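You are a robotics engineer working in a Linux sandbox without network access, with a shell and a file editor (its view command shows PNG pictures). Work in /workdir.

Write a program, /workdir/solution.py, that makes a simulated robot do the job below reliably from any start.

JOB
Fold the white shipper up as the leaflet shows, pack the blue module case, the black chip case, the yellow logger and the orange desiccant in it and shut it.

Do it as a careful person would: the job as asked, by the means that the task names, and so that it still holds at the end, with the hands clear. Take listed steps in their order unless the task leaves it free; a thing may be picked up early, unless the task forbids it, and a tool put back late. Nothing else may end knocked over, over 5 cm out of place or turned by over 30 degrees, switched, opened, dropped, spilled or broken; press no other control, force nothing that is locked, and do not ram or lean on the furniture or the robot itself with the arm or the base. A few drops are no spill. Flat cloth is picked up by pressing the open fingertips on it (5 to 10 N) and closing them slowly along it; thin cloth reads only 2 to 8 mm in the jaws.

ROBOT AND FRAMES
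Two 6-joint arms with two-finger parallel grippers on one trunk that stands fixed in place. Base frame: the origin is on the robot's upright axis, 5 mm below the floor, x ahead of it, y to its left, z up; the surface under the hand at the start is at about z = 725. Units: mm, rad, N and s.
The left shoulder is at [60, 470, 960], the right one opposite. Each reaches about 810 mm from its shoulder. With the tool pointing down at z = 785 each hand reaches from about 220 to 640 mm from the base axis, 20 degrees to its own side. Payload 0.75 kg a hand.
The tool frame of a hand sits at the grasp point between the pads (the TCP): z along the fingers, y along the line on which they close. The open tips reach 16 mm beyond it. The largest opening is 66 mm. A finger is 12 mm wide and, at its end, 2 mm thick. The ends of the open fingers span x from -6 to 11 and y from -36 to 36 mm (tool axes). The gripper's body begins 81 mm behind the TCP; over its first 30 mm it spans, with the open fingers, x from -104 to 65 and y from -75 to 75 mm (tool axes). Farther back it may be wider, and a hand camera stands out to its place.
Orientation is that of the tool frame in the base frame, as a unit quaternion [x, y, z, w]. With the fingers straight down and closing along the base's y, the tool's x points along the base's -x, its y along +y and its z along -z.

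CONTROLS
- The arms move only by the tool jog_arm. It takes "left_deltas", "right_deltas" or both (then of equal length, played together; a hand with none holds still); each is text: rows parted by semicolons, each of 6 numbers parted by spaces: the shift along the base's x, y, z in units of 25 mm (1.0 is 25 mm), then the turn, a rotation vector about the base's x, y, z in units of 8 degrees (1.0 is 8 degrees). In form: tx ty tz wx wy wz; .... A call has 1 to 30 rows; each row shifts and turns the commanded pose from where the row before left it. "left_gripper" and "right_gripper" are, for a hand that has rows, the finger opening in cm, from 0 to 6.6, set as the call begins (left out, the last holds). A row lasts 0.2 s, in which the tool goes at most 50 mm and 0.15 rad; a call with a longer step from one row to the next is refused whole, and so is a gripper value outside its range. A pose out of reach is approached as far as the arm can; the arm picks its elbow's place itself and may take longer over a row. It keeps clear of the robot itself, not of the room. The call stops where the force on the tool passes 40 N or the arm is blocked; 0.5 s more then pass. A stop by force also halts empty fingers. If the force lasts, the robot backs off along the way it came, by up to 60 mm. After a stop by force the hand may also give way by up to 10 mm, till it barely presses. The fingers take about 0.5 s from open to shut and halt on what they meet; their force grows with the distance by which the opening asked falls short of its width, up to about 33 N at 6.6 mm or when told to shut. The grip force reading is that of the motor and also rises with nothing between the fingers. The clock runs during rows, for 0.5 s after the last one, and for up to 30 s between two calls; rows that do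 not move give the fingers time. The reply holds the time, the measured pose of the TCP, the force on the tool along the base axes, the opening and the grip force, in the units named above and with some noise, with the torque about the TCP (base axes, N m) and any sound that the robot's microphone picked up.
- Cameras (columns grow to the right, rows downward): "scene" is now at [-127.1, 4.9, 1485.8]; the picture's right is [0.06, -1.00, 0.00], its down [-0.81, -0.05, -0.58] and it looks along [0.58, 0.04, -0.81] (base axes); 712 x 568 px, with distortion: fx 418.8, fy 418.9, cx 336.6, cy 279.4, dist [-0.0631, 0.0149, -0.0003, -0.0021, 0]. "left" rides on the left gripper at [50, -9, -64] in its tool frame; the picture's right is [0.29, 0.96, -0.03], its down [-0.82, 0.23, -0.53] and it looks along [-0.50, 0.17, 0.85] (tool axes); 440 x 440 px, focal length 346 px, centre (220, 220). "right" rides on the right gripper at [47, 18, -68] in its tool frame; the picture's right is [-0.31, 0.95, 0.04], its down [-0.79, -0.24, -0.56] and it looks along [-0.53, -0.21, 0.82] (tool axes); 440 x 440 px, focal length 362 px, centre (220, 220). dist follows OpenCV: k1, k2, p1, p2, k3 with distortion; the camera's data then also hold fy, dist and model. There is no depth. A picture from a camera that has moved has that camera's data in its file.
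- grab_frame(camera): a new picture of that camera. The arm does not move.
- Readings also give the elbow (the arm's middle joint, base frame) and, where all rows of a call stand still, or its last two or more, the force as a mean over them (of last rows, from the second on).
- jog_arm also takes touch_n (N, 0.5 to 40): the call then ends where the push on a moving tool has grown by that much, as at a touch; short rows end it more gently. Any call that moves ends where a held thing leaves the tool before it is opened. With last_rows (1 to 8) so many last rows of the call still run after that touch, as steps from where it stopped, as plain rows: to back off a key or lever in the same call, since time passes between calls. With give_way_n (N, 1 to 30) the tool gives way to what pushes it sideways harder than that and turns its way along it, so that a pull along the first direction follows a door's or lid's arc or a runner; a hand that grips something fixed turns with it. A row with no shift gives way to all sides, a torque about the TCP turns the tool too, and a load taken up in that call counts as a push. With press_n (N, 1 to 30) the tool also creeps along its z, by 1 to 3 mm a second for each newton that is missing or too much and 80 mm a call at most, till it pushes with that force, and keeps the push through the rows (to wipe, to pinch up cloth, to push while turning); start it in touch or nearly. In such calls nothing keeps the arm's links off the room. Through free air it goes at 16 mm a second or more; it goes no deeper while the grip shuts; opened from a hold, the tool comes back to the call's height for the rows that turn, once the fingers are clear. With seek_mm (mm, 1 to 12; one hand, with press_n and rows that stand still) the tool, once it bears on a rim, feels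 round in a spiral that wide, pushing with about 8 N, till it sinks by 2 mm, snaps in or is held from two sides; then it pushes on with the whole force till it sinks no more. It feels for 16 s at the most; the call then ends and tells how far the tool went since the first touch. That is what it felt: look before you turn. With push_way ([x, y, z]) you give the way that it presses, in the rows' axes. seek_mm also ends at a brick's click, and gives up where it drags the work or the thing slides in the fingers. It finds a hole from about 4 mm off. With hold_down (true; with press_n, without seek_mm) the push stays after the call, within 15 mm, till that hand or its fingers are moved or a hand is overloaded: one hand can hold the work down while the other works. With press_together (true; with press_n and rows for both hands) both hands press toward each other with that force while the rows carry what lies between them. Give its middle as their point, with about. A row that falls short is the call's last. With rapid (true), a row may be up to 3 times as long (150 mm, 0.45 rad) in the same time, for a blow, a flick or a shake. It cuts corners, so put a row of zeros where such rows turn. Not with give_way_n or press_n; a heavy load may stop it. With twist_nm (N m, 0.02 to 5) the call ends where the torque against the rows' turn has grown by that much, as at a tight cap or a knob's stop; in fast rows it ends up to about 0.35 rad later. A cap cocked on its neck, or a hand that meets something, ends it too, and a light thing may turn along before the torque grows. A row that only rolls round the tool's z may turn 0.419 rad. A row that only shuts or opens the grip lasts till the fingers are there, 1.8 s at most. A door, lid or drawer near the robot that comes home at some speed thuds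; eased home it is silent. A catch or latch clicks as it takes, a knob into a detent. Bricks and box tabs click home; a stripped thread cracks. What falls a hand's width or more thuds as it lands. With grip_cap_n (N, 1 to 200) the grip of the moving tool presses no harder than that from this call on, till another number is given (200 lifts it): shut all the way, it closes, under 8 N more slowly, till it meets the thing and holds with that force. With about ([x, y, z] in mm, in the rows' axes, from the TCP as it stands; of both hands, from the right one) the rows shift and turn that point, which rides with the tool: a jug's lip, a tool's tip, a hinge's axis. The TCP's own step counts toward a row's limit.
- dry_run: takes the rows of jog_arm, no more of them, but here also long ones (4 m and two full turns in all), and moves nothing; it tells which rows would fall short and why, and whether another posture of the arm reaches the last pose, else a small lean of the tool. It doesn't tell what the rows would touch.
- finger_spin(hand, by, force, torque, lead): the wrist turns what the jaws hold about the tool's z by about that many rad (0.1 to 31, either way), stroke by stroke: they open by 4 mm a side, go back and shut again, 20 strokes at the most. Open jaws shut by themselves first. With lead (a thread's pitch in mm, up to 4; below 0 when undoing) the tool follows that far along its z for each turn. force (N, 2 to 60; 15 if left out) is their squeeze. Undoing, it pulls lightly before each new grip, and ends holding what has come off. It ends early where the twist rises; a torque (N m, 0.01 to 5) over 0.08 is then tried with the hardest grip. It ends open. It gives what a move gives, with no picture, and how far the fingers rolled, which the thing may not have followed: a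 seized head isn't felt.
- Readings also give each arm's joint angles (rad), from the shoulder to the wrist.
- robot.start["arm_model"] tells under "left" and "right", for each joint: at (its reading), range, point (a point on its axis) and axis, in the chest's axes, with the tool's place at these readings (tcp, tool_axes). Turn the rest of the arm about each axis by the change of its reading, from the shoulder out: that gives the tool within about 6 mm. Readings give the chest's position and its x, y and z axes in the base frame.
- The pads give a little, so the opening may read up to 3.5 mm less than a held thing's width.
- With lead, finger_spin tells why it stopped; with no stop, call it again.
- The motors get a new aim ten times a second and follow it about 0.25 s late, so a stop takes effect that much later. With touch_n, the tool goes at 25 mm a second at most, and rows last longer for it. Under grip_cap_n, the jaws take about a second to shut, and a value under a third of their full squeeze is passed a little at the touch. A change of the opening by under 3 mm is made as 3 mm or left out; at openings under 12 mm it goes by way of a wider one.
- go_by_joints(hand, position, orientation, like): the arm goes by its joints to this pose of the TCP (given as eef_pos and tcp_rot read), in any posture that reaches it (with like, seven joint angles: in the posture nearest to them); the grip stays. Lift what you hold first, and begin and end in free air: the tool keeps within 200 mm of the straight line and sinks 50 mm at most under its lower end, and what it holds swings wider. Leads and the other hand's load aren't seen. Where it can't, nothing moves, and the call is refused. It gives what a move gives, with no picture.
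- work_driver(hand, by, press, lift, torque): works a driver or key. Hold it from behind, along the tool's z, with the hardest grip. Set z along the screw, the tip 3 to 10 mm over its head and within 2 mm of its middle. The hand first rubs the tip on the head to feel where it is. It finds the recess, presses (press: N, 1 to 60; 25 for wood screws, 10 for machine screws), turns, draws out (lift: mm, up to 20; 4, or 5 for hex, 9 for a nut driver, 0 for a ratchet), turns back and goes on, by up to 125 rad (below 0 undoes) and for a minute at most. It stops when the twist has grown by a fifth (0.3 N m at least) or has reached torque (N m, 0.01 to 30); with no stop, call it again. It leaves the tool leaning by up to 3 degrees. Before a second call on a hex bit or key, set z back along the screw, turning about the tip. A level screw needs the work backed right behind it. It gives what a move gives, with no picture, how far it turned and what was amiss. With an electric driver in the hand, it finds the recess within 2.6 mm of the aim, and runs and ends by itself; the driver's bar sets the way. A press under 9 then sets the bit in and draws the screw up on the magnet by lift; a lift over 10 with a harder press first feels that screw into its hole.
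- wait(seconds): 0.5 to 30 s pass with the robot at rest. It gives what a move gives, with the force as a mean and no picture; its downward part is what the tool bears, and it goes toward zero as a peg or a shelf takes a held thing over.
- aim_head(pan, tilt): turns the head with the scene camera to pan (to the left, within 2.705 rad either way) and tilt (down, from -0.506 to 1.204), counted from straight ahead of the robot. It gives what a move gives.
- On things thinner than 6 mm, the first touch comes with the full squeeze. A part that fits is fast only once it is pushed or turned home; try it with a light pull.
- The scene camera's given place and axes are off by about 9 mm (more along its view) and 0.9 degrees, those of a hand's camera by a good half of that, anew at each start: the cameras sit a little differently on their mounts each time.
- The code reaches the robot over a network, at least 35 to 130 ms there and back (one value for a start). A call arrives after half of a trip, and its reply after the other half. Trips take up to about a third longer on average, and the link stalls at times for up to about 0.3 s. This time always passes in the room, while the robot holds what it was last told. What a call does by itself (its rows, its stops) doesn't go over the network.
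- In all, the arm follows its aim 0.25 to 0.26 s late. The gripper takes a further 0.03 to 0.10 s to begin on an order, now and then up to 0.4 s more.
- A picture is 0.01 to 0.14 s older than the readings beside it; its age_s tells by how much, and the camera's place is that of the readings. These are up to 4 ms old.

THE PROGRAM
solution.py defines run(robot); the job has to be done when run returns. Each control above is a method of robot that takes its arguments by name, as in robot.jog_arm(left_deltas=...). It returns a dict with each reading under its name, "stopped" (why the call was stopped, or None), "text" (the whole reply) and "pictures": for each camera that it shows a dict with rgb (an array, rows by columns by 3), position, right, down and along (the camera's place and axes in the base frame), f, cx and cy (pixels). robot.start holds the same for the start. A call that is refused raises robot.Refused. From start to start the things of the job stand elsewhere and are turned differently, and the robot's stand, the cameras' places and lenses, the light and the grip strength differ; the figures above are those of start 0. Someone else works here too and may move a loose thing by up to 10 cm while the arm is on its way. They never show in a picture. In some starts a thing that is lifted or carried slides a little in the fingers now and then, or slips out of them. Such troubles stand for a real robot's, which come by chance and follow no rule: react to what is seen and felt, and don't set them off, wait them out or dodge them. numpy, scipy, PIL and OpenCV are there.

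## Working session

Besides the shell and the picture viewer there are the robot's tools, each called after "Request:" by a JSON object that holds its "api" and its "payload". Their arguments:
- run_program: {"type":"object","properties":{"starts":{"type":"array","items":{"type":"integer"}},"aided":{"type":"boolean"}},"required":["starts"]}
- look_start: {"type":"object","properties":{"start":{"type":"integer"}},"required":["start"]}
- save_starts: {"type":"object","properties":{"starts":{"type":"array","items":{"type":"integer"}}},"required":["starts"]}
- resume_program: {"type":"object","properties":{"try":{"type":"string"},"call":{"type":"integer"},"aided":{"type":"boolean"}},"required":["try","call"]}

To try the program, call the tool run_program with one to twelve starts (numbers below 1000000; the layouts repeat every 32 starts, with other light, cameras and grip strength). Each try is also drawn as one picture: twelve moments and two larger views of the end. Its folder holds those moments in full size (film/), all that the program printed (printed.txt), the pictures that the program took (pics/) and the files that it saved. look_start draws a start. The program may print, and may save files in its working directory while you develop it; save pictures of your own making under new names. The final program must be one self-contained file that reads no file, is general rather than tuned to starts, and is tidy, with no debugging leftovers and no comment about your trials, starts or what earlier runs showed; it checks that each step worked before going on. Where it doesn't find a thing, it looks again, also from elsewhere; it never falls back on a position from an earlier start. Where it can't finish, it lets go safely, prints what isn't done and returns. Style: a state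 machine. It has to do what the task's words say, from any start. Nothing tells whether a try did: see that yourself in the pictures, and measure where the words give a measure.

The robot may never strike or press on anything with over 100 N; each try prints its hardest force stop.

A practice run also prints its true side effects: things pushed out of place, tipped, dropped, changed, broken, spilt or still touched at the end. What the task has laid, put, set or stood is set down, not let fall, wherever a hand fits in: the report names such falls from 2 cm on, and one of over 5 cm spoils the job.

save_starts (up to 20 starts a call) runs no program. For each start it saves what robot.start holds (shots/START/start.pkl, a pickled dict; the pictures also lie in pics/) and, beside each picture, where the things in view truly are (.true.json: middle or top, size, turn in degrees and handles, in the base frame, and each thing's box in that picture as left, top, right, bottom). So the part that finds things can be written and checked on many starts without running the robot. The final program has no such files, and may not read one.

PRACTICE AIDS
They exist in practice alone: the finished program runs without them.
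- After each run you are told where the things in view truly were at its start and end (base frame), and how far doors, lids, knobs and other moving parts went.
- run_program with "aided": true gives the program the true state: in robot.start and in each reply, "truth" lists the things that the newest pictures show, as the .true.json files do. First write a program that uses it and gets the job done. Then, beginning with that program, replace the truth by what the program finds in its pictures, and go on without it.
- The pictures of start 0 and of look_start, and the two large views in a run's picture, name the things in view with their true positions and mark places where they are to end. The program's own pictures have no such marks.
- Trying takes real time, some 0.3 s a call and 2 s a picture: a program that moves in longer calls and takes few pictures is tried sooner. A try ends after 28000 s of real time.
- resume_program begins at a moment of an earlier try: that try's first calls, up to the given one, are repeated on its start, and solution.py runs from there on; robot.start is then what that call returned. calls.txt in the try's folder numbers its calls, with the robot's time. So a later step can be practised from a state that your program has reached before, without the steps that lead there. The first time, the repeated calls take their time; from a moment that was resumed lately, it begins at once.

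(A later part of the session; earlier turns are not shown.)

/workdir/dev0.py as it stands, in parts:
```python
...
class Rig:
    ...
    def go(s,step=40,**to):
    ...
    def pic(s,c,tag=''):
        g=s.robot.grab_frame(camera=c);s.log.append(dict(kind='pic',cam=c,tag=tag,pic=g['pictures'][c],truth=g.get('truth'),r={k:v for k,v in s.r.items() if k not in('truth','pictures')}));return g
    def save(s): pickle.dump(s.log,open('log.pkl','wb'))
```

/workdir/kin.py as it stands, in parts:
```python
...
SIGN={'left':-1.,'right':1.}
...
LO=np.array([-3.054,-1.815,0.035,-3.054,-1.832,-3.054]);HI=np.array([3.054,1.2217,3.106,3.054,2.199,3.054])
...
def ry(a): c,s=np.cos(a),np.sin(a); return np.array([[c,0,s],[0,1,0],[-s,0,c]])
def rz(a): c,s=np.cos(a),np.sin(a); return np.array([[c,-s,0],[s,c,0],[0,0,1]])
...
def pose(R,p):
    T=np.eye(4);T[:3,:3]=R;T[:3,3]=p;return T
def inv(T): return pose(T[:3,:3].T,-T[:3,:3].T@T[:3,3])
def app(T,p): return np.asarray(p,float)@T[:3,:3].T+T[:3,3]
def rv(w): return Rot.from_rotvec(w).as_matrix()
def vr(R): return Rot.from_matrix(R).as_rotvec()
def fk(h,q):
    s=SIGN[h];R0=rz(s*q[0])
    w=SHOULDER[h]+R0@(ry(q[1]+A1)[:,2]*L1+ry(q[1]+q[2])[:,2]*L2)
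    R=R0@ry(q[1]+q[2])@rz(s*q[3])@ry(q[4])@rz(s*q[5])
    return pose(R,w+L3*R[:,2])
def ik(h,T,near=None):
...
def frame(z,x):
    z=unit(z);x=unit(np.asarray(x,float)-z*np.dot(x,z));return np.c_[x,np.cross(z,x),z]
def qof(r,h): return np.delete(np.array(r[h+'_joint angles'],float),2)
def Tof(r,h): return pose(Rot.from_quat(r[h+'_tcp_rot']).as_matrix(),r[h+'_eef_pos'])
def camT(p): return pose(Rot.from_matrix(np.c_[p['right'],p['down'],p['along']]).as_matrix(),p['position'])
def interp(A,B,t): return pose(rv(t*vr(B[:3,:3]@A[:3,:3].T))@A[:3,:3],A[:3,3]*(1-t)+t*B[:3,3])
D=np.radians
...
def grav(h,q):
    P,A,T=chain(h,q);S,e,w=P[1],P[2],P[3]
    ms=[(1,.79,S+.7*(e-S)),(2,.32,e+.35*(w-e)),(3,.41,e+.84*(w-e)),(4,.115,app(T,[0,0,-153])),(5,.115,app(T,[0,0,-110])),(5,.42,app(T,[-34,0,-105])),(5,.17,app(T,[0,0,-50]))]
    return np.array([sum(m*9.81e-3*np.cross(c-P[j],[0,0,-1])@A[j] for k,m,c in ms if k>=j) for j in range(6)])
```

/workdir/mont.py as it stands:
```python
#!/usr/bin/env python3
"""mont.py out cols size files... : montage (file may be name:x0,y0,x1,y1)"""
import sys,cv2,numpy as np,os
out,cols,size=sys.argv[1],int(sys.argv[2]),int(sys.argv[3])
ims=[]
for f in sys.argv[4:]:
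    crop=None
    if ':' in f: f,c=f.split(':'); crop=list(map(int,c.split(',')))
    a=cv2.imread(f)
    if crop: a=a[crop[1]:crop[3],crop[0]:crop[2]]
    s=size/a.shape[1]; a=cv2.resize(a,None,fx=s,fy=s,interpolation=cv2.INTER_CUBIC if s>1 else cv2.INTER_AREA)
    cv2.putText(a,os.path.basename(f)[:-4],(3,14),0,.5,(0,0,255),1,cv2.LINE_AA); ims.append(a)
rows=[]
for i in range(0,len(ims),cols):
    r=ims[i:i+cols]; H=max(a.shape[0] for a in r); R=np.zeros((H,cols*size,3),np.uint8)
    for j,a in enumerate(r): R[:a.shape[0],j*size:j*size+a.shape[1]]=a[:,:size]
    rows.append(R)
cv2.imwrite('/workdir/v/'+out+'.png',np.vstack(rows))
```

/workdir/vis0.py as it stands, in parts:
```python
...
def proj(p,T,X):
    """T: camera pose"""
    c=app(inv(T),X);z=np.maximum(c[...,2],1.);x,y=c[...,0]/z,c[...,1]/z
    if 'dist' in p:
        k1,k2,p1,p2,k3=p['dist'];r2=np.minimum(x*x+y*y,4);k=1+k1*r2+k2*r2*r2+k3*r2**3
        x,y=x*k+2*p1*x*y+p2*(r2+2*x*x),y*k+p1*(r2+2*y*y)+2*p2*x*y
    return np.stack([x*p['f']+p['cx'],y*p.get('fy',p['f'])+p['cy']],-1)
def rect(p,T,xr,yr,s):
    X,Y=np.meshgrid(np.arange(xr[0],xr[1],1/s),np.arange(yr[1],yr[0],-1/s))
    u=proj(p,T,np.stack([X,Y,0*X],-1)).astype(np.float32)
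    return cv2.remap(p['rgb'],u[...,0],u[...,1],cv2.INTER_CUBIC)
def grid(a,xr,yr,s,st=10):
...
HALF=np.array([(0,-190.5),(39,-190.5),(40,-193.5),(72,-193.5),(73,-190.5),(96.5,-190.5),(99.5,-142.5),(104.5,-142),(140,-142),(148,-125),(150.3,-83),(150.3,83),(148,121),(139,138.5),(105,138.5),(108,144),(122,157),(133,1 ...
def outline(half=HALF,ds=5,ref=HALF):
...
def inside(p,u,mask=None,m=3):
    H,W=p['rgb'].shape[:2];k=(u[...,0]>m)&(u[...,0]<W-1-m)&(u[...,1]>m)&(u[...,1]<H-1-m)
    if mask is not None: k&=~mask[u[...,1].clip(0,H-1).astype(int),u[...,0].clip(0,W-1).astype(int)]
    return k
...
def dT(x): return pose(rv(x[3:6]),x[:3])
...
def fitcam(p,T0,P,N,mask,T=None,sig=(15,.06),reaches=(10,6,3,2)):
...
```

```bash
cd /workdir; cat > c3.py <<'E'
from vis0 import *; import pickle,sys
np.set_printoptions(precision=1,suppress=True,linewidth=150)
B,Ps=pickle.load(open(sys.argv[1]+'/fit2.pkl','rb'))
half=HALF.copy()
for it in range(3):
    P,N=outline(half);M=[]
    for l in Ps[1:]:
        T,x,k,m,n,e=fitcam(l['pic'],l['T'],P,N,l['mask'],sig=(.5,.002),reaches=(3,));l['T2']=T
        face=((T[:3,3]-P)*N).sum(1)/T[2,3]
        M.append((k,m[k],n[k],face[k]))
    def f(x):
        hh=HALF+x[:-2].reshape(-1,2);hh[[0,-1],0]=0;Q,_=outline(hh)
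        return np.r_[np.concatenate([((proj(l['pic'],l['T2'],Q[k]+np.outer(fc>0,[0,0,-x[-1]]))-m)*n).sum(1)+x[-2] for l,(k,m,n,fc) in zip(Ps[1:],M)]),x*.1]
    r=least_squares(f,np.zeros(HALF.size+2),loss='cauchy',f_scale=.4);half=HALF+r.x[:-2].reshape(-1,2)
    print(np.median(np.abs(r.fun)),r.x[-2:].round(2).tolist())
print(half.round(1).tolist())
xr,yr=(-165,165),(-205,350);s=3
acc=0;W=0
for l in Ps[1:]:
    p=l['pic'];a=rect(p,l['T2'],xr,yr,s).astype(float).mean(2)
    X,Y=np.meshgrid(np.arange(xr[0],xr[1],1/s),np.arange(yr[1],yr[0],-1/s));Q=np.stack([X,Y,0*X],-1)
    d=np.linalg.norm(Q-l['T2'][:3,3],axis=-1);w=inside(p,proj(p,l['T2'],Q),l['mask'])*(l['T2'][2,3]/d**3*1e5)**4
    acc=acc+a*w;W=W+w
a=np.clip((acc/(W+1e-12)-60)*1.6,0,255).astype(np.uint8)
cv2.imwrite('v/a.png',np.rot90(grid(np.dstack([a]*3),xr,yr,s)[:,495:]))
E
python3 c3.py runs/005_start7; python3 -c "
from kin import *; import pickle
np.set_printoptions(precision=1,suppress=True,linewidth=170)
L=pickle.load(open('runs/005_start7/log.pkl','rb'))
for h in SIGN:
  for l in [l for l in L if l['kind']=='move' and h in l['path']][:14]:
        q=qof(l['r'],h);qc=ik(h,l['path'][h][-1],q);q0=ik(h,l['path'][h][max(0,len(l['path'][h])-6)],q)
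        print(h[0],(q-qc)*1e3,np.sign(qc-q0).astype(int)*(abs(qc-q0)>.02),grav(h,q)[1:])
"
```

```text
0.15494753968039557 [0.02, 0.17]
0.15190522743752205 [0.03, 0.13]
0.14892959815489523 [0.03, 0.12]
[[0.0, -190.3], [39.0, -190.1], [40.0, -193.2], [72.0, -193.1], [73.0, -190.2], [96.0, -190.1], [98.9, -142.5], [104.5, -144.0], [138.7, -143.5], [148.2, -124.4], [150.3, -63.5], [150.4, 67.8], [147.9, 120.0], [138.5, 138.7], [104.9, 138.7], [108.1, 143.9], [120.3, 155.2], [130.3, 170.5], [138.0, 186.4], [138.2, 275.4], [96.6, 291.8], [97.0, 298.5], [92.2, 298.6], [80.7, 338.9], [-0.0, 338.9]]
l [ -4.9   2.3 -13.5  12.   14.7  -4.9] [-1 -1  0  0  0 -1] [ 3.4  3.8 -0.   0.1  0. ]
l [  8.   -2.   -0.8 -25.7  17.7  18.7] [ 1  1 -1 -1  0  1] [6.3 3.9 0.1 0.2 0. ]
l [  0.8 -10.9   8.4   9.7  -0.4  -8.1] [ 0  1  0  1  0 -1] [ 7.   3.8 -0.1  0.4  0.1]
l [ 11.6  -9.2   4.7 -14.7  13.6   3.4] [ 0  0 -1 -1  1  1] [6.6 3.5 0.3 0.1 0. ]
l [ -1.1 -12.7  16.9   4.1  -4.1   0.6] [ 1  1 -1  0  1 -1] [ 8.   3.7  0.1  0.2 -0. ]
l [ 19.5  -1.7 -10.5 -36.8   3.3  50.5] [-1 -1  1  1 -1  1] [ 3.7  3.8 -0.1  0.3  0.1]
l [  3.6 -10.7  11.6 -20.3   0.7  23.1] [ 1  1 -1 -1  1  1] [6.7 3.8 0.  0.4 0.1]
l [  2.4  12.7 -24.9  -2.3  45.2   5.8] [-1  1 -1  0  1 -1] [ 8.9  3.8 -0.4  0.2 -0.1]
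l [ -3.3  20.7 -13.7  12.1   3.6 -10.1] [ 1 -1  0 -1  1  1] [ 6.7  3.9  0.1  0.3 -0. ]
l [ 8.3  6.8 -7.3 -2.3 13.2  4.6] [-1 -1  1  1 -1 -1] [ 5.3  3.5 -0.   0.4  0. ]
l [  2.8   3.5 -23.6 -26.6  36.9  33.3] [-1 -1  1  1  1 -1] [ 3.7  3.3 -0.3  0.2 -0. ]
l [ -4.  -13.   13.8  17.4  -3.3 -17.6] [ 1  1 -1 -1  1  1] [ 7.7  3.7  0.1  0.3 -0. ]
l [  6.7  35.8 -33.5 -15.   46.   12. ] [ 1  0  0 -1  0  1] [6.9 3.7 0.2 0.1 0. ]
l [ -3.3  22.4 -18.   17.3  22.7  -6.3] [ 0  0  0  0  1 -1] [ 6.1  3.9 -0.1  0.2 -0. ]
r [-1.9  7.3 -4.5 12.  14.7 -3.9] [-1 -1  0  0  1 -1] [ 3.5  3.8 -0.   0.1  0. ]
r [-12.8  -6.8   0.8  11.9  30.9 -10. ] [ 1  1 -1  1 -1 -1] [ 6.6  3.2 -0.3  0.1  0. ]
r [-9.2 -4.9 11.2 18.   2.1 -4.8] [ 1  1 -1 -1  1  1] [ 9.8  3.8  0.   0.1 -0. ]
r [ -3.8  12.7  -5.7  15.   10.3 -21.4] [-1 -1  1  1 -1  1] [6.7 3.5 0.  0.3 0. ]
r [  0.4  17.7 -33.9   0.7  50.4  12.3] [-1  1 -1  0  1 -1] [ 8.7  3.7 -0.3  0.  -0. ]
r [  -1.4   68.1 -126.1   -0.6   98.9    9.2] [ 1  1 -1 -1  1 -1] [ 9.1  3.7 -0.2  0.  -0. ]
r [-13.6  10.9 -20.5  46.1  27.7 -47.5] [ 1 -1  1 -1 -1  1] [ 4.4  3.4 -0.1  0.4 -0. ]
r [  4.8  36.8 -60.3   5.8  63.    9.6] [-1  1 -1 -1  1 -1] [ 7.9  3.8 -0.2  0.  -0. ]
r [ -9.3  22.5 -25.7  39.5  44.2 -43.6] [ 1  0  1 -1 -1  1] [ 6.4  3.3 -0.1  0.3 -0. ]
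r [ -9.8   0.1  -9.4  45.7  23.5 -48.5] [ 1  1 -1 -1  1  1] [ 7.3  3.6  0.   0.4 -0.1]
r [ -1.6  28.8 -17.7  18.   33.7  -9.6] [-1 -1 -1  1  1 -1] [ 6.1  3.6 -0.2  0.2 -0. ]
r [-1.8 -2.8  2.6  2.   1.1 -5.9] [ 1  1 -1 -1  1  1] [7.9 3.7 0.1 0.2 0. ]
r [ -2.8  38.1 -29.3  22.3  39.4 -15.7] [-1  0 -1  0  1 -1] [ 7.4  3.8 -0.1  0.1 -0. ]
r [  2.1  23.6 -28.9  12.   40.   -2.9] [-1 -1  1  1 -1 -1] [ 4.9  3.6 -0.3  0.2 -0. ]
```

View /workdir/v/a.png

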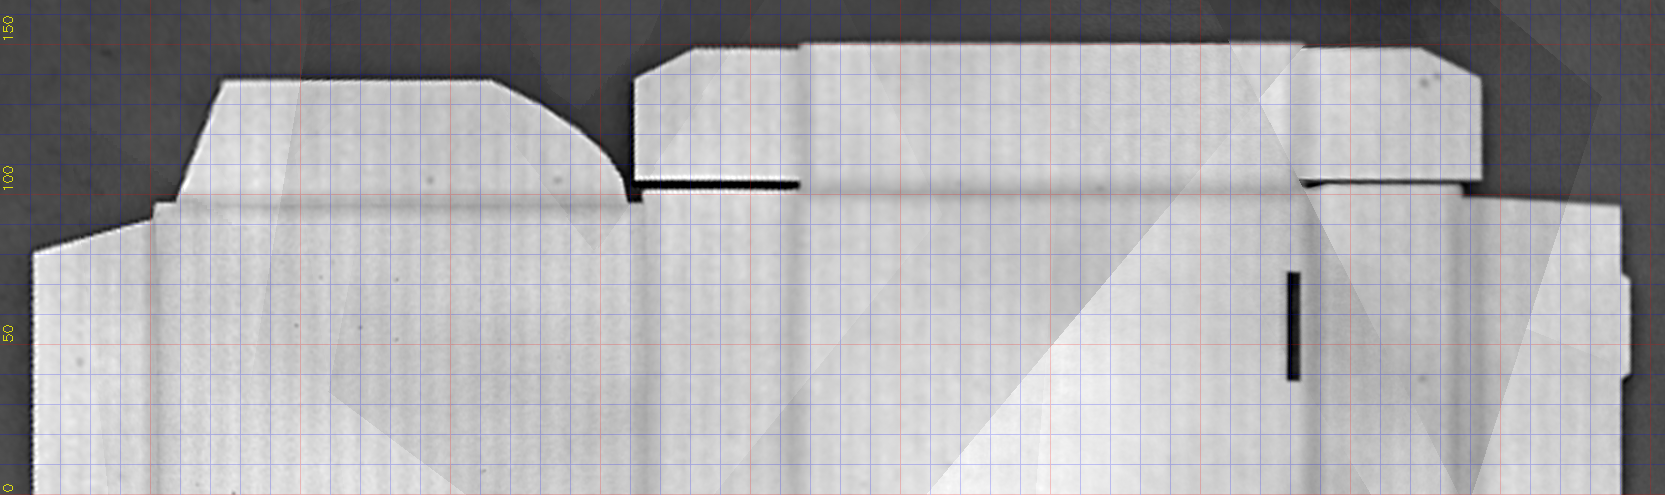

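```bash
cd /workdir; cat > c4.py <<'E'
from kin import *; import pickle,sys
from scipy.optimize import least_squares
np.set_printoptions(precision=1,suppress=True,linewidth=170)
L=pickle.load(open(sys.argv[1]+'/log.pkl','rb'))
for h in SIGN:
    M=[l for l in L if l['kind']=='move' and h in l['path']]
    def f(x,out=False):
        E=rv(x[3:6]*1e-3);c=x[6:12]*1e-3;fr=np.abs(x[12:18])*1e-3;q=None;res=[]
        for l in M:
            qm=qof(l['r'],h)
            for T in l['path'][h]:
                qc=ik(h,pose(T[:3,:3]@E,T[:3,3]+x[:3]),q)
                if qc is None: continue
                qe=qc+c*grav(h,qc)
                q=qe if q is None else np.clip(q,qe-fr,qe+fr)
            res.append((qm-q)*1e3)
            if out: print((qm-q)*1e3,fk(h,qm)[:3,3]-fk(h,q)[:3,3],Tof(l['r'],h)[:3,3]-T[:3,3])
        return np.concatenate(res)
    r=least_squares(f,np.r_[np.zeros(12),[8]*6],loss='soft_l1',diff_step=None)
    print(h,r.x.reshape(3,6));f(r.x,True)
E
python3 c4.py runs/005_start7
```

```text
left [[  0.8  -3.2  12.   12.3 -16.5  -1.7]
 [234.6   2.7   3.1   9.3 -26.3 -94.8]
 [  2.   11.4   6.    0.6   4.5   2.4]]
[-8.1 -1.1  3.1 -2.4 -4.7 -7.1] [-0.4  2.7 -0.6] [ 0.8 -0.9  3.3]
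[ -2.6  -9.8  23.9  -0.6 -15.5  -0.9] [-0.7  3.4 -2.9] [-0.9  3.3 -0.4]
[ -3.5  -1.3   9.5  12.6  -0.1 -16.2] [-1.2  2.2 -2.2] [-2.4  0.2  2.5]
[-1.7 -2.7  8.1  2.8 -5.  -9.9] [-0.8  1.4 -1.2] [-4.1  0.7  2. ]
[ 1.  -6.5 11.9 -1.7 -2.2  1.5] [-1.4  2.2 -0.2] [-1.3  2.9  1. ]
[ 0.6 -5.3  7.6  6.9  0.  -1. ] [-2.3  0.7 -0.5] [-1.9 -2.3  2.3]
[-1.7 -2.2  9.8  2.3  5.7  1.3] [-1.7  3.5 -2.8] [-1.2  3.5  0.3]
[  3.   -2.9   4.9   0.8  -2.4 -16.5] [-1.8 -0.7  0.2] [-4.4 -0.6 -0.9]
[ 2.2  0.2  2.7 -3.6 -2.4  1.4] [-0.4  0.  -0.9] [ 1.  -3.1 -5.4]
[ 4.8  3.6 -0.1 -9.   4.3  4.7] [-1.6 -0.1 -1.9] [-1.9 -2.7 -0.8]
[ 6.7  0.7 -0.5 -4.  -5.5 -0.2] [-0.3 -1.4 -0.1] [-0.4 -3.7  3.4]
[-0.3 -4.7  8.   0.2 -0.2 -2.9] [-1.2  1.8 -0.1] [-2.6  1.9  1.6]
[-1.8  2.9  0.   2.6  1.4  3.3] [ 0.3  0.6 -1.6] [ 0.5 -0.4 -8.2]
[-0.5 -0.4 -3.  -2.   7.3 -0.1] [-0.   0.9  0.9] [-1.2 -2.  -4.5]
[ 2.2  1.2 -1.1 -3.4  2.5 -0.2] [-0.4 -0.1 -0.3] [-3.  -1.6  3.8]
[-0.2  1.2 -3.  -0.5 -2.  -8. ] [ 1.1 -0.5  0.4] [ 0.9 -2.1  0.8]
[-0.1 -3.3 -1.6  0.4  0.3 -4.1] [ 0.2 -0.   1.4] [ 2.3 -3.7  5.7]
[-1.  -3.2  0.5  0.5 -0.2  0.6] [0.4 0.1 1.4] [-1.1  1.2  4.3]
[-1.  -3.2  0.5  0.5 -0.2  0.6] [0.4 0.1 1.4] [-1.1  1.2  4.3]
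[-1.  -3.2  0.5  0.5 -0.2  0.6] [0.4 0.1 1.4] [-1.1  1.2  4.3]
[ 1.   3.8 -8.5  0.5  1.8  0.6] [ 1.  -1.9  0.5] [-0.1 -0.8  3.9]
[ 1.   3.8 -8.5  0.5  1.8  0.6] [ 1.  -1.9  0.5] [-0.1 -0.8  3.9]
[-0.2  3.8 -2.6  0.9  2.   1.9] [-0.  -0.1 -1.1] [-0.7 -0.3  0.2]
[-0.2  3.8 -2.6  0.9  2.   1.9] [-0.  -0.1 -1.1] [-0.7 -0.3  0.2]
[ 2.9  2.1 -6.2 -2.3 -0.1 -0. ] [ 0.5 -2.   0.7] [-2.1 -0.6  3.8]
[ 2.9  2.1 -6.2 -0.3 -0.1 -0. ] [ 0.3 -2.2  0.7] [-2.1 -0.6  3.8]
[ 2.9  2.1 -6.2 -5.3  1.9 -0. ] [ 0.7 -1.3  0.7] [-1.6  0.4  3.8]
[ 2.9  2.1 -6.2 -5.3  1.9 -0. ] [ 0.7 -1.3  0.7] [-1.6  0.4  3.8]
right [[  -0.8    1.3    9.1  -12.6  -17.2    0.7]
 [1050.8    4.1   -1.5   20.3   24.8 -110.5]
 [   4.9   14.6    6.1    2.5   -0.3    5.7]]
[ 0.4 -1.5  7.6 -0.7 -6.3  0.1] [-0.8  0.1 -1.8] [-1.   2.1 -0.9]
[-2.3 -3.1  2.4  1.   6.4 -2.3] [-1.  -1.2  0.8] [-2.6 -3.6  2.5]
[ -2.4 -10.4   2.7   2.1   5.5  -1.3] [ 0.4 -1.2  5.3] [ 0.5 -2.2 -0.9]
[-7.7 -6.9  2.6  4.1  2.2 -5.8] [ 2.  -2.2  2.3] [-1.1 -0.8 -4.7]
[-2.9 -7.4  3.4  0.6 -1.8 -0.3] [ 0.9 -1.3  3. ] [-2.  -0.6  0.4]
[  0.7  -4.   -1.3   1.1   1.1 -11.7] [-0.5  0.5  2.8] [ 0.9 -0.6 -1.7]
[-0.5  0.9 -0.5  1.  -4.1 -0.1] [0.6 0.6 0.1] [1.3 0.9 0.1]
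[ 0.6  4.2 -4.5 -2.2  1.8  0.1] [ 0.6  0.3 -0.8] [-0.9  3.3 -1. ]
[ 2.8  0.9 -2.7 -9.6  6.9  5.2] [-0.3 -0.2  0. ] [-0.2 -0.5 -4.9]
[ 1.3  0.6  0.1 -8.2 -3.1  1.7] [0.5 0.5 0.1] [-0.8 -2.  -0.2]
[ 0.4  0.2 -2.3  0.6  1.  -1.3] [0.3 0.5 0.6] [-2.3  2.  -7.3]
[-0.6  1.  -4.5 -0.3  2.3 -4.4] [0.7 0.5 0.8] [ 0.3 -1.2  0.3]
[-1.9  1.4 -8.3 -1.8  7.6 -8.1] [ 1.4 -0.6  1.8] [-1.8  1.6 -9.7]
[ 5.1 -0.   0.6 -0.3 -1.3  2.6] [-0.7  1.6 -0.1] [-0.  4. -1.]
[-0.   3.   0.   0.5 -0.6  7.7] [-0.   0.  -1.5] [ 0.2 -1.8 -0.9]
[-0.   3.6 -5.4  0.5  0.   6.7] [0.8 1.2 0. ] [ 0.2 -0.6  0.1]
[ 9.4 15.5  5.6  1.3 -4.3  4.1] [ 0.6  2.7 -5.9] [-0.7  5.6  3.1]
[ 4.1 -1.1  1.3 -2.8 -2.   1.8] [-1.7  0.8 -0.2] [-1.  -0.8  0.7]
```

```bash
cd /workdir; cat > solution.py <<'E'
import sys; sys.path.insert(0,'/workdir')
from dev0 import *
def run(robot):
    g=Rig(robot)
    for h in SIGN: g.cmd[h][:3,:3]=frame([0,0,-1],[-1,0,0])
    rng=np.random.default_rng(1)
    for q0 in ([.5,.55,1.5,0,.8,0],[.4,.85,1.0,.5,.8,1.2]):
        q0=np.array(q0)
        g.go(**{h:fk(h,q0) for h in SIGN})
        for j in range(6):
            for a in (.08,.04,0,-.04,-.03,-.02,-.01,0):
                q=q0.copy();q[j]+=a*(-1 if j in (1,2) else 1)
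                g.go(**{h:fk(h,q) for h in SIGN},step=10)
    g.save()
E
```

```text
(no output)
```

Request:
{"api": "run_program", "payload": {"starts": [7], "aided": true}}

```text
start 7: the program ran to its end; ended at 153 s after 98 calls; force stops 0; side effects: none; picture: runs/006_start7/film.png
truly, at the start (base frame, mm): white shipper middle [443.0, -56.0, 717.0], turned 11.0 degrees; blue module case middle [545.0, -388.0, 723.0], turned -109.0 degrees; white shipper inside top [443.0, -55.0, 718.0], turned 11.0 degrees; black chip case middle [335.0, 446.0, 724.0], turned 71.0 degrees; yellow logger middle [459.0, -474.0, 724.0], turned 98.0 degrees; orange desiccant middle [458.0, 402.0, 724.0], turned -28.0 degrees; white shipper left front ear middle [340.0, -190.0, 717.0], turned to -0.0 degrees (shut 90.0, open 0.0); white shipper front wall middle [463.0, -166.0, 717.0], turned to -0.0 degrees (shut 90.0, open 0.0); white shipper wall top middle [469.0, -193.0, 717.0], turned to -0.0 degrees (shut 90.0, open 0.0); white shipper inner wall middle [474.0, -220.0, 717.0], turned to -0.0 degrees (shut 90.0, open 0.0); white shipper left side middle [319.0, -80.0, 717.0], turned to 0.0 degrees (shut 90.0, open 0.0); white shipper lid middle [403.0, 157.0, 717.0], turned to 0.0 degrees (shut 90.0, open 0.0); white shipper lid flap middle [384.0, 257.0, 717.0], turned to 0.0 degrees (shut 90.0, open 0.0); white shipper left lid wing middle [288.0, 139.0, 717.0], turned to 0.0 degrees (shut 90.0, open 0.0); white shipper back wall middle [422.0, 53.0, 717.0], turned to -0.0 degrees (shut 90.0, open 0.0); white shipper right lid wing middle [516.0, 182.0, 717.0], turned to 0.0 degrees (shut 90.0, open 0.0)
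truly, at the end (base frame, mm): white shipper middle [443.0, -56.0, 717.0], turned 11.0 degrees; blue module case middle [545.0, -388.0, 723.0], turned -109.0 degrees; white shipper inside top [443.0, -55.0, 718.0], turned 11.0 degrees; black chip case middle [335.0, 446.0, 724.0], turned 71.0 degrees; yellow logger middle [459.0, -474.0, 724.0], turned 98.0 degrees; orange desiccant middle [458.0, 402.0, 724.0], turned -28.0 degrees; white shipper right front ear middle [587.0, -144.0, 717.0], turned to -0.0 degrees (shut 90.0, open 0.0); shipper leaflet middle [739.0, 46.0, 848.0], turned -89.0 degrees; white shipper right lid wing middle [516.0, 182.0, 717.0], turned to 0.0 degrees (shut 90.0, open 0.0); white shipper right side middle [567.0, -33.0, 717.0], turned to 0.0 degrees (shut 90.0, open 0.0); white shipper right back ear middle [546.0, 76.0, 717.0], turned to 0.0 degrees (shut 90.0, open 0.0); white shipper wall top middle [469.0, -193.0, 717.0], turned to -0.0 degrees (shut 90.0, open 0.0); white shipper front wall middle [463.0, -166.0, 717.0], turned to -0.0 degrees (shut 90.0, open 0.0); white shipper inner wall middle [474.0, -220.0, 717.0], turned to -0.0 degrees (shut 90.0, open 0.0); white shipper lid middle [403.0, 157.0, 717.0], turned to 0.0 degrees (shut 90.0, open 0.0); white shipper back wall middle [422.0, 53.0, 717.0], turned to -0.0 degrees (shut 90.0, open 0.0)
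truly, parts that move: white shipper left front ear turns from 90 (shut) to 0 (open) degrees: -0 at the start, -0 to -0 on the way, -0 at the end; white shipper front wall turns from 90 (shut) to 0 (open) degrees: -0 at the start, -0 to -0 on the way, -0 at the end; white shipper wall top turns from 90 (shut) to 0 (open) degrees: -0 at the start, -0 to -0 on the way, -0 at the end; white shipper inner wall turns from 90 (shut) to 0 (open) degrees: -0 at the start, -0 to -0 on the way, -0 at the end; white shipper left side turns from 90 (shut) to 0 (open) degrees: 0 at the start, 0 to 0 on the way, 0 at the end; white shipper lid turns from 90 (shut) to 0 (open) degrees: 0 at the start, 0 to 0 on the way, 0 at the end; white shipper lid flap turns from 90 (shut) to 0 (open) degrees: 0 at the start, 0 to 0 on the way, 0 at the end; white shipper left lid wing turns from 90 (shut) to 0 (open) degrees: 0 at the start, 0 to 0 on the way, 0 at the end
```

```bash
cd /workdir; python3 -c "
from kin import *; import pickle
np.set_printoptions(precision=0,suppress=True,linewidth=170)
L=pickle.load(open('runs/006_start7/log.pkl','rb'))
h='right'
f=lambda v:' '.join('%d'%round(x) for x in v)
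for i,l in enumerate(L[:52]):
    q=ik(h,Tof(l['r'],h));qc=ik(h,l['path'][h][-1],q)
    print(i,f((qc-[.5,.55,1.5,0,.8,0])*100),'|',f((qof(l['r'],h)-qc)*1e3),'|',f(Tof(l['r'],h)[:3,3]-l['path'][h][-1][:3,3]))
"; python3 c4.py runs/006_start7 | grep -A2 -E "^(left|right)"
```

```text
0 0 0 0 0 0 0 | 4 -2 -3 -3 26 -2 | -4 0 0
1 8 0 0 0 0 0 | -4 2 -4 3 22 -3 | -1 -3 0
2 4 0 0 0 0 0 | 5 2 -4 3 24 -7 | -4 1 -1
3 0 0 0 0 0 0 | 4 2 -4 2 24 -7 | -4 1 0
4 -4 0 0 0 0 0 | 4 2 -6 2 24 -7 | -3 1 0
5 -3 0 0 0 0 0 | -2 2 -6 0 24 -3 | -2 -2 -1
6 -2 0 0 0 0 0 | -2 2 -6 0 24 0 | -2 -2 0
7 -1 0 0 0 0 0 | -3 2 -6 0 24 0 | -2 -3 0
8 0 0 0 0 0 0 | -3 2 -6 0 24 -5 | -2 -3 0
9 0 -8 0 0 0 0 | -3 29 -6 5 24 -9 | -4 -3 -15
10 0 -4 0 0 0 0 | -3 0 -6 5 20 -12 | -1 -1 1
11 0 0 0 0 0 0 | -3 -5 -4 3 13 -10 | 0 -1 4
12 0 4 0 0 0 0 | -3 -5 -4 0 15 -3 | 0 -2 3
13 0 3 0 0 0 0 | -3 5 -4 0 20 -7 | -2 -3 -2
14 0 2 0 0 0 0 | -3 15 -4 0 20 -7 | -3 -3 -8
15 0 1 0 0 0 0 | -3 25 -4 3 22 -7 | -5 -3 -13
16 0 0 0 0 0 0 | -3 28 -4 3 22 -7 | -5 -3 -14
17 0 0 -8 0 0 0 | -3 26 -3 0 20 -3 | -4 -3 -15
18 0 0 -4 0 0 0 | -3 26 -6 2 13 -5 | -2 -2 -13
19 0 0 0 0 0 0 | -3 24 -8 2 15 -5 | -3 -2 -12
20 0 0 4 0 0 0 | -3 24 -9 3 17 -10 | -2 -2 -10
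21 0 0 3 0 0 0 | -1 24 1 7 20 -9 | -6 -3 -14
22 0 0 2 0 0 0 | -1 24 4 3 19 -5 | -7 -4 -15
23 0 0 1 0 0 0 | -1 24 0 3 24 -5 | -6 -4 -14
24 0 0 0 0 0 0 | -1 24 1 -2 22 -2 | -6 -4 -14
25 0 0 0 8 0 0 | -1 22 1 -7 13 0 | -4 -3 -13
26 0 0 0 4 0 0 | -1 22 1 4 17 -2 | -5 -3 -13
27 0 0 0 0 0 0 | -1 22 1 7 19 -3 | -6 -2 -13
28 0 0 0 -4 0 0 | -1 22 1 9 17 -7 | -6 -2 -13
29 0 0 0 -3 0 0 | -1 22 -1 2 19 -7 | -5 -3 -13
30 0 0 0 -2 0 0 | -1 22 -1 -1 19 -7 | -5 -3 -13
31 0 0 0 -1 0 0 | -1 22 -1 0 19 -7 | -5 -3 -13
32 0 0 0 0 0 0 | -1 22 -1 -2 19 -7 | -5 -3 -13
33 0 0 0 0 8 0 | -1 22 -1 3 12 -7 | -4 -2 -11
34 0 0 0 0 4 0 | -1 22 -1 5 19 -9 | -5 -2 -12
35 0 0 0 0 0 0 | -1 22 -1 3 22 -9 | -6 -3 -13
36 0 0 0 0 -4 0 | -1 22 -1 5 25 -9 | -6 -3 -13
37 0 0 0 0 -3 0 | -1 22 -1 3 15 -9 | -4 -2 -13
38 0 0 0 0 -2 0 | -1 22 -1 3 14 -9 | -4 -2 -13
39 0 0 0 0 -1 0 | -1 22 -1 5 15 -9 | -4 -2 -12
40 0 0 0 0 0 0 | -1 22 -1 5 15 -9 | -4 -2 -13
41 0 0 0 0 0 8 | -1 22 -1 3 17 -12 | -5 -2 -13
42 0 0 0 0 0 4 | -1 22 -1 3 17 -5 | -5 -2 -13
43 0 0 0 0 0 0 | -1 22 -1 3 15 -3 | -4 -2 -13
44 0 0 0 0 0 -4 | -1 22 -1 7 15 -7 | -4 -2 -12
45 0 0 0 0 0 -3 | -1 22 -1 5 15 -17 | -5 -2 -13
46 0 0 0 0 0 -2 | -1 22 -1 2 17 -13 | -4 -2 -13
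47 0 0 0 0 0 -1 | -1 22 -1 2 17 -20 | -4 -2 -13
48 0 0 0 0 0 0 | -1 22 -1 3 17 -12 | -4 -2 -13
49 -10 30 -50 50 0 120 | 3 3 -9 -25 22 18 | -3 -1 -2
50 -2 30 -50 50 0 120 | -2 3 -9 -22 20 23 | -1 -3 -3
51 -6 30 -50 50 0 120 | 5 7 -12 -17 19 15 | -3 2 -3
left [[  1.   -1.2   9.8   2.9  -3.7   7.9]
 [ 31.6   2.6   2.5 -37.9   0.7 -24.3]
 [ -2.   14.5   3.8   0.1   1.4   4.5]]
--
right [[  2.8   1.5   9.1  -1.7  -5.9  -6.8]
 [ 57.    2.2   4.5 -41.2  -6.7 -62.7]
 [  2.2  13.9   1.9   1.3   2.    3.6]]
```

```bash
cd /workdir; python3 -c "
import cv2,glob
print(cv2.imread('runs/005_start7/film.png').shape,cv2.imread(sorted(glob.glob('runs/005_start7/film/*'))[-1]).shape)
"; ./mont.py a 1 1100 runs/005_start7/film.png
cat > c5.py <<'E'
from vis0 import *; import pickle
L=pickle.load(open('runs/005_start7/log.pkl','rb'))
G=[l for l in L if l['kind']=='pic' and l['tag']=='grip']
OFF={'left':D([-2.62,-0.31,-0.28,6.76,1.01,0.04]),'right':D([-0.06,-0.08,0.1,0.21,-0.91,-3.04])}
CE={'left':np.r_[0.76,2.91,-0.19,D([-0.31,0.11,0.06])],'right':np.r_[-1.3,1.32,.99,D([-.13,.5,.17])]}
ims=[]
for l,M in zip((G[1],G[2],G[4]),([[0,0,1],[1,0,0],[0,1,0]],[[1,0,0],[0,0,-1],[0,1,0]],[[0,0,1],[1,0,0],[0,1,0]])):
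    C=inv(Tof(l['r'],'right'))@camT(l['pic'])
    Tc=fk('right',qof(l['r'],'right')+OFF['right'])@C@dT(CE['right'])
    Tl=fk('left',qof(l['r'],'left')+OFF['left'])@pose(np.array(M),[0,0,0])
    xr,yr=(-85,85),(-130,30)
    a=rect(l['pic'],inv(Tl)@Tc,xr,yr,3.1)[...,::-1]
    ims.append(grid((255*(a/255)**.5).astype(np.uint8),xr,yr,3.1))
cv2.imwrite('v/b.png',np.hstack(ims))
E
python3 c5.py
```

```text
(1000, 1280, 3) (400, 640, 3)
```

View /workdir/v/a.png

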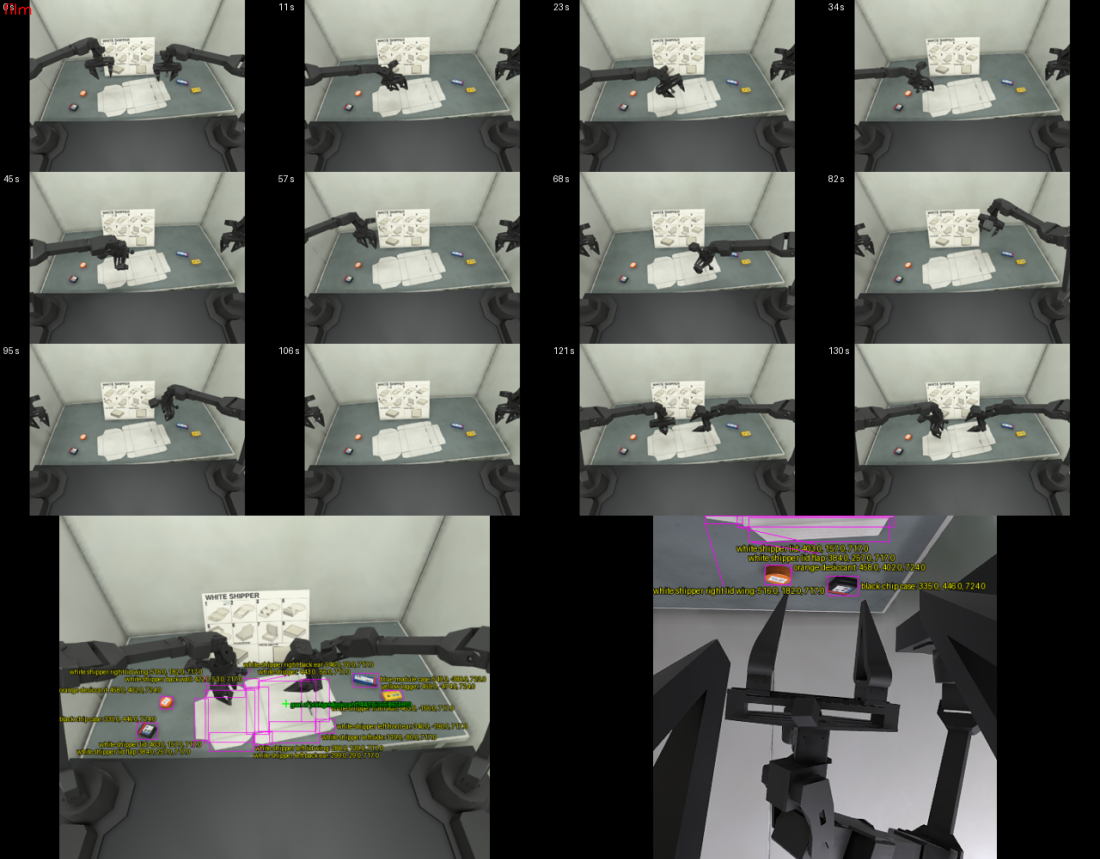

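View /workdir/v/b.png

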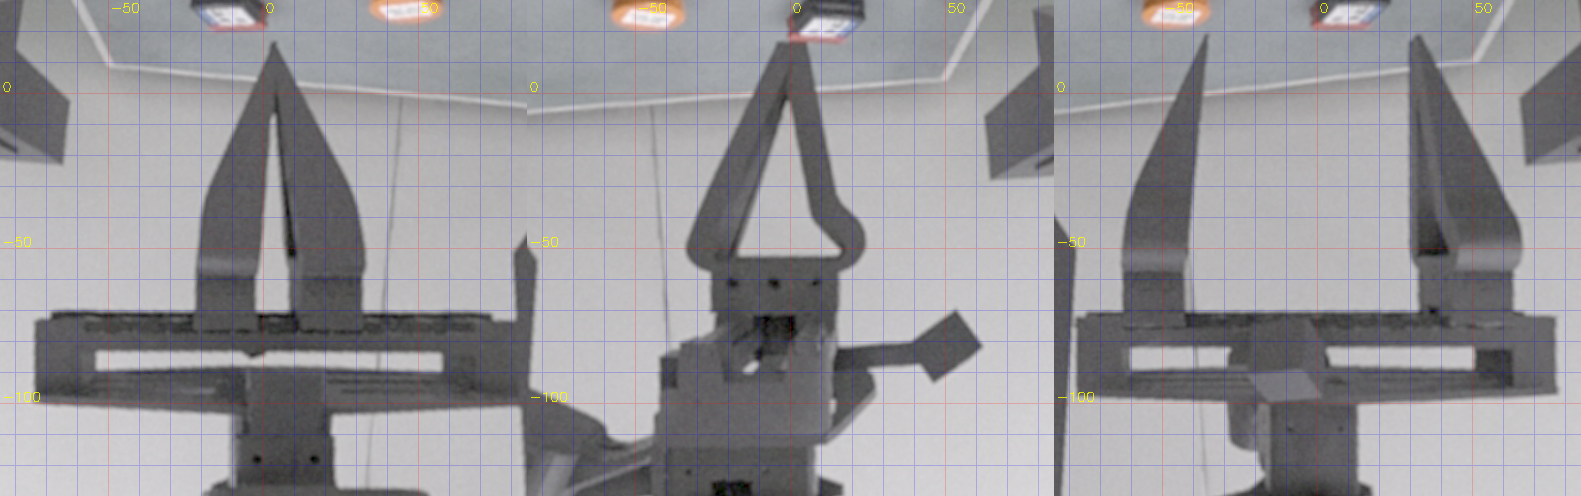

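```bash
cd /workdir; cat > dev1.py <<'E'
from kin import *
import pickle,os,cv2
np.set_printoptions(precision=1,suppress=True,linewidth=170)
TIP=pose(np.eye(3),[0,0,16.])
SAG=np.array([0,2.5,3,0,20,0])*1e-3
PLAY=np.array([3.5,16,4,4,4,4])*1e-3
OFF7={'left':D([-2.62,-0.31,-0.28,6.76,1.01,0.04]),'right':D([-0.06,-0.08,0.1,0.21,-0.91,-3.04])}
def sh(T,d): return pose(T[:3,:3],T[:3,3]+np.asarray(d,float))
def line(A,B,step=30,turn=.11):
    n=int(np.ceil(max(1,np.linalg.norm(B[:3,3]-A[:3,3])/step,np.linalg.norm(vr(B[:3,:3]@A[:3,:3].T))/turn)))
    return [interp(A,B,(i+1)/n) for i in range(n)]
def poly(A,Ts,step=30,turn=.11):
    out=[]
    for T in Ts: out+=line(A,T,step,turn);A=T
    return out
LOG=open('out.txt','w')
def say(*a): print(*a,file=LOG,flush=True)
class Hand:
    def __init__(s,h,r):
        s.h=h;s.off=OFF7[h].copy();s.cmd=Tof(r,h);s.dir=np.zeros(6);s.bias=np.zeros(6);s.read(r);s.aim=s.tip
    def read(s,r):
        s.q=qof(r,s.h);s.tip=fk(s.h,s.q+s.off)@TIP;s.F=np.array(r[s.h+'_ft_force']);s.w=r[s.h+'_gripper_width']
    def joints(s,T,near=None):
        q=ik(s.h,T@inv(TIP),near)
        if q is None or (q-s.off<LO).any() or (q-s.off>HI).any(): raise ValueError(f'unreachable {s.h} {T[:3,3]} {q}')
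        return q-s.off
    def rows(s,path,fresh):
        Q=[s.q if fresh else s.joints(s.aim,s.q)]
        for T in path: Q.append(s.joints(T,Q[-1]))
        Q=np.array(Q);out=[];s.qc=[]
        for k in range(len(Q)):
            k0=max(k-1,0)
            for j in range(6):
                d=Q[k0+1:k0+4,j]-Q[k0,j];m=np.nonzero(np.abs(d)>.002)[0]
                if len(m): s.dir[j]=np.sign(d[m[0]])
            qc=Q[k]-SAG*grav(s.h,Q[k])+PLAY*s.dir-s.bias;T=fk(s.h,qc);s.qc.append(qc)
            out.append(' '.join('%.5f'%v for v in np.r_[(T[:3,3]-s.cmd[:3,3])/25,np.degrees(vr(T[:3,:3]@s.cmd[:3,:3].T))/8]));s.cmd=T
        s.aim=path[-1];s.qd=Q[-1]
        return out
class Rig:
    def __init__(s,robot,state=None):
        s.robot=robot;s.r=robot.start;s.H={h:Hand(h,s.r) for h in SIGN};s.log=[];s.n=0;s.tr={};s.B=np.eye(4)
        if state: s.H,s.tr,s.B=pickle.load(open('/workdir/runs/'+state+'.pkl','rb'))
        else: s.see(robot.start)
        s.L,s.R=s.H['left'],s.H['right']
    def mark(s,name):
        pickle.dump((s.H,s.tr,s.B),open(name+'.pkl','wb'));say('MARK',name,'clock',s.r['clock'])
    def took(s,r):
        s.r=r
        for H in s.H.values(): H.read(r)
        x=[l for l in r['text'].split('\n') if not l.startswith(('left_','right_','chest','head','clock')) and 'joints allow' not in l]
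        if x or r['stopped']: say('  !!',r['stopped'],x)
    def jump(s,h,T):
        H=s.H[h];q=H.joints(T);C=fk(h,q)
        s.took(s.robot.go_by_joints(hand=h,position=list(C[:3,3]),orientation=list(Rot.from_matrix(C[:3,:3]).as_quat()),like=list(np.insert(q,2,0))))
        H.cmd=C;H.aim=T;s.log.append(dict(kind='jump',h=h,qc=[q],q=H.q,r=s.r))
    def play(s,fresh=False,tag=None,**to):
        kw={k:to.pop(k) for k in list(to) if k not in SIGN}
        n=max(map(len,to.values()))
        R={h:s.H[h].rows(P+[P[-1]]*(n-len(P)),fresh) for h,P in to.items()}
        for i in range(0,n+1,30):
            s.took(s.robot.jog_arm(**{h+'_deltas':'; '.join(R[h][i:i+30]) for h in R},**kw))
            for h in R: s.log.append(dict(kind='move',h=h,qc=s.H[h].qc[i:i+30],q=s.H[h].q,tag=tag,F=s.H[h].F))
        if tag:
            for h in R: H=s.H[h];say(tag,h[0],'aim',app(inv(s.B),H.aim[:3,3]),'err',s.B[:3,:3].T@(H.tip[:3,3]-H.aim[:3,3]),'F',(s.B[:3,:3].T@H.F).round(),'w',H.w)
    def go(s,step=25,**to):
        for h in SIGN:
            if h in to: to[h]=poly(s.H[h].tip if to.get('fresh') else s.H[h].aim,to[h] if isinstance(to[h],list) else [to[h]],step)
        s.play(**to)
    def see(s,g):
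        now={t['name'].replace('white shipper','').strip():t for t in g['truth']};s.tr.update(now)
        if '' in now:
            t=now[''];yaw=D(t['yaw'])
            s.Bt=pose(rz(yaw),np.array(t['centre'])-[0,0,1.5])
            if s.B[2,3]==0: s.B=s.Bt
        return now
    def pic(s,c,tag=''):
        g=s.robot.grab_frame(camera=c);now=s.see(g);s.n+=1;p=g['pictures'][c];a=p['rgb'][...,::-1]
        if c=='scene':
            from vis0 import proj
            u=proj(p,camT(p),app(s.B,[0,30,30])).astype(int);a=a[max(0,u[1]-130):u[1]+110,max(0,u[0]-140):u[0]+140]
        else: a=a[::-1,::-1]
        cv2.imwrite(f'p{s.n:02d}{c[0]}_{tag}.png',a)
        ab=lambda n:''.join(w[0] for w in n.split())
        say('   pic',s.n,c[0],tag,*([now['']['centre'],now['']['yaw'],now['']['tilt']] if '' in now else []),' '.join(f"{ab(n)}={t['now']:.0f}" for n,t in sorted(now.items()) if abs(t.get('now',0))>.5))
        return p
    def save(s): pickle.dump(s.log,open('log.pkl','wb'))
def lean(toward,by,x):
    """tool orientation: wrist displaced toward azimuth 'toward' by angle 'by'; tool x at azimuth x before leaning"""
    a=D(toward);return rv(D(by)*np.array([-np.sin(a),np.cos(a),0]))@frame([0,0,-1],[np.cos(D(x)),np.sin(D(x)),0])
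E
cat > last.sh <<'E'
#!/bin/bash
# last.sh [cols size] : show out.txt of the newest run and montage its p*.png
d=$(ls -d /workdir/runs/*/ | tail -1); cd $d; echo $d; cat out.txt; ls p[0-9]*.png >/dev/null 2>&1 && /workdir/mont.py a ${1:-4} ${2:-330} p[0-9]*.png
grep MARK out.txt | while read a n c t; do echo "$n -> call $(grep " $t s" calls.txt | tail -1)"; done
E
chmod +x last.sh
cat > solution.py <<'E'
import sys; sys.path.insert(0,'/workdir')
from dev1 import *
def run(robot):
    g=Rig(robot);g.B=B=pose(rz(D(10.7)),[443,-56,715.5])
    for h in SIGN: g.jump(h,pose(lean(0,0,180),[350,-SIGN[h]*200,950]))
    # left holds the base; right lifts the near side with the inner face of an open finger
    Rh=lean(70,40,160)
    hold=lambda z:B@pose(Rh,[0,50,z])
    g.go(left=hold(30),left_gripper=0,tag='above')
    for z in (10,6,3,0,-4,-8,-12): g.go(left=hold(z),step=5,tag='hold')
    def fin(x,z,tilt=8):
        R=ry(D(-tilt))@lean(-90,0,-90)
        return B@pose(R,np.array([x,-40,z])-33*R[:,1])
    say(fin(0,0)[:3,1])
    g.go(right=fin(-160,30),right_gripper=6.6,tag='above')
    for z in (8,4,1,-2,-4): g.go(right=fin(-160,z),step=5,tag='down')
    g.pic('right');g.pic('scene');g.mark('s')
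    g.go(right=fin(-160,-1),step=5,tag='down')
    for x in (-153,-149,-145): g.go(right=fin(x,-1),step=3,tag='in');
    g.pic('right')
    for a in (10,20,35,50):
        g.go(right=fin(-101.5-42*np.cos(D(a)),42*np.sin(D(a))),step=3,tag='up');g.pic('right')
    g.pic('scene')
    g.save()
E
```

```text
(no output)
```

Request:
{"api": "run_program", "payload": {"starts": [7], "aided": true}}

```text
start 7: the program ran to its end; ended at 35 s after 32 calls; force stops 0; side effects: shipper is still touched; picture: runs/007_start7/film.png
truly, at the start (base frame, mm): white shipper middle [443.0, -56.0, 717.0], turned 11.0 degrees; blue module case middle [545.0, -388.0, 723.0], turned -109.0 degrees; white shipper inside top [443.0, -55.0, 718.0], turned 11.0 degrees; black chip case middle [335.0, 446.0, 724.0], turned 71.0 degrees; yellow logger middle [459.0, -474.0, 724.0], turned 98.0 degrees; orange desiccant middle [458.0, 402.0, 724.0], turned -28.0 degrees; white shipper left front ear middle [340.0, -190.0, 717.0], turned to -0.0 degrees (shut 90.0, open 0.0); white shipper front wall middle [463.0, -166.0, 717.0], turned to -0.0 degrees (shut 90.0, open 0.0); white shipper wall top middle [469.0, -193.0, 717.0], turned to -0.0 degrees (shut 90.0, open 0.0); white shipper inner wall middle [474.0, -220.0, 717.0], turned to -0.0 degrees (shut 90.0, open 0.0); white shipper left side middle [319.0, -80.0, 717.0], turned to 0.0 degrees (shut 90.0, open 0.0); white shipper lid middle [403.0, 157.0, 717.0], turned to 0.0 degrees (shut 90.0, open 0.0); white shipper lid flap middle [384.0, 257.0, 717.0], turned to 0.0 degrees (shut 90.0, open 0.0); white shipper left lid wing middle [288.0, 139.0, 717.0], turned to 0.0 degrees (shut 90.0, open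 0.0); white shipper back wall middle [422.0, 53.0, 717.0], turned to -0.0 degrees (shut 90.0, open 0.0); white shipper right lid wing middle [516.0, 182.0, 717.0], turned to 0.0 degrees (shut 90.0, open 0.0)
truly, at the end (base frame, mm): white shipper middle [450.0, -65.0, 717.0], turned 11.0 degrees; blue module case middle [545.0, -388.0, 723.0], turned -109.0 degrees; black chip case middle [335.0, 446.0, 724.0], turned 71.0 degrees; yellow logger middle [459.0, -474.0, 724.0], turned 98.0 degrees; orange desiccant middle [458.0, 402.0, 724.0], turned -28.0 degrees; white shipper back wall middle [429.0, 45.0, 717.0], turned to 0.0 degrees (shut 90.0, open 0.0); white shipper left side middle [326.0, -89.0, 717.0], turned to 0.0 degrees (shut 90.0, open 0.0); white shipper left front ear middle [347.0, -199.0, 717.0], turned to 0.0 degrees (shut 90.0, open 0.0); white shipper right back ear middle [552.0, 68.0, 717.0], turned to 0.0 degrees (shut 90.0, open 0.0); white shipper left back ear middle [305.0, 20.0, 717.0], turned to 0.0 degrees (shut 90.0, open 0.0); white shipper right side middle [574.0, -41.0, 717.0], turned to 0.0 degrees (shut 90.0, open 0.0); white shipper front wall middle [471.0, -174.0, 717.0], turned to 0.0 degrees (shut 90.0, open 0.0); white shipper lid middle [409.0, 149.0, 717.0], turned to -0.0 degrees (shut 90.0, open 0.0); white shipper wall top middle [476.0, -201.0, 717.0], turned to -0.0 degrees (shut 90.0, open 0.0); white shipper inner wall middle [481.0, -228.0, 717.0], turned to -0.0 degrees (shut 90.0, open 0.0); white shipper right lid wing middle [522.0, 174.0, 717.0], turned to 0.0 degrees (shut 90.0, open 0.0)
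truly, parts that move: white shipper left front ear turns from 90 (shut) to 0 (open) degrees: -0 at the start, -0 to -0 on the way, 0 at the end; white shipper front wall turns from 90 (shut) to 0 (open) degrees: -0 at the start, -0 to -0 on the way, 0 at the end; white shipper wall top turns from 90 (shut) to 0 (open) degrees: -0 at the start, -0 to -0 on the way, -0 at the end; white shipper inner wall turns from 90 (shut) to 0 (open) degrees: -0 at the start, -0 to -0 on the way, -0 at the end; white shipper left side turns from 90 (shut) to 0 (open) degrees: 0 at the start, 0 to 0 on the way, 0 at the end; white shipper lid turns from 90 (shut) to 0 (open) degrees: 0 at the start, 0 to 0 on the way, -0 at the end; white shipper lid flap turns from 90 (shut) to 0 (open) degrees: 0 at the start, 0 to 0 on the way, 0 at the end; white shipper left lid wing turns from 90 (shut) to 0 (open) degrees: 0 at the start, 0 to 0 on the way, 0 at the end
```

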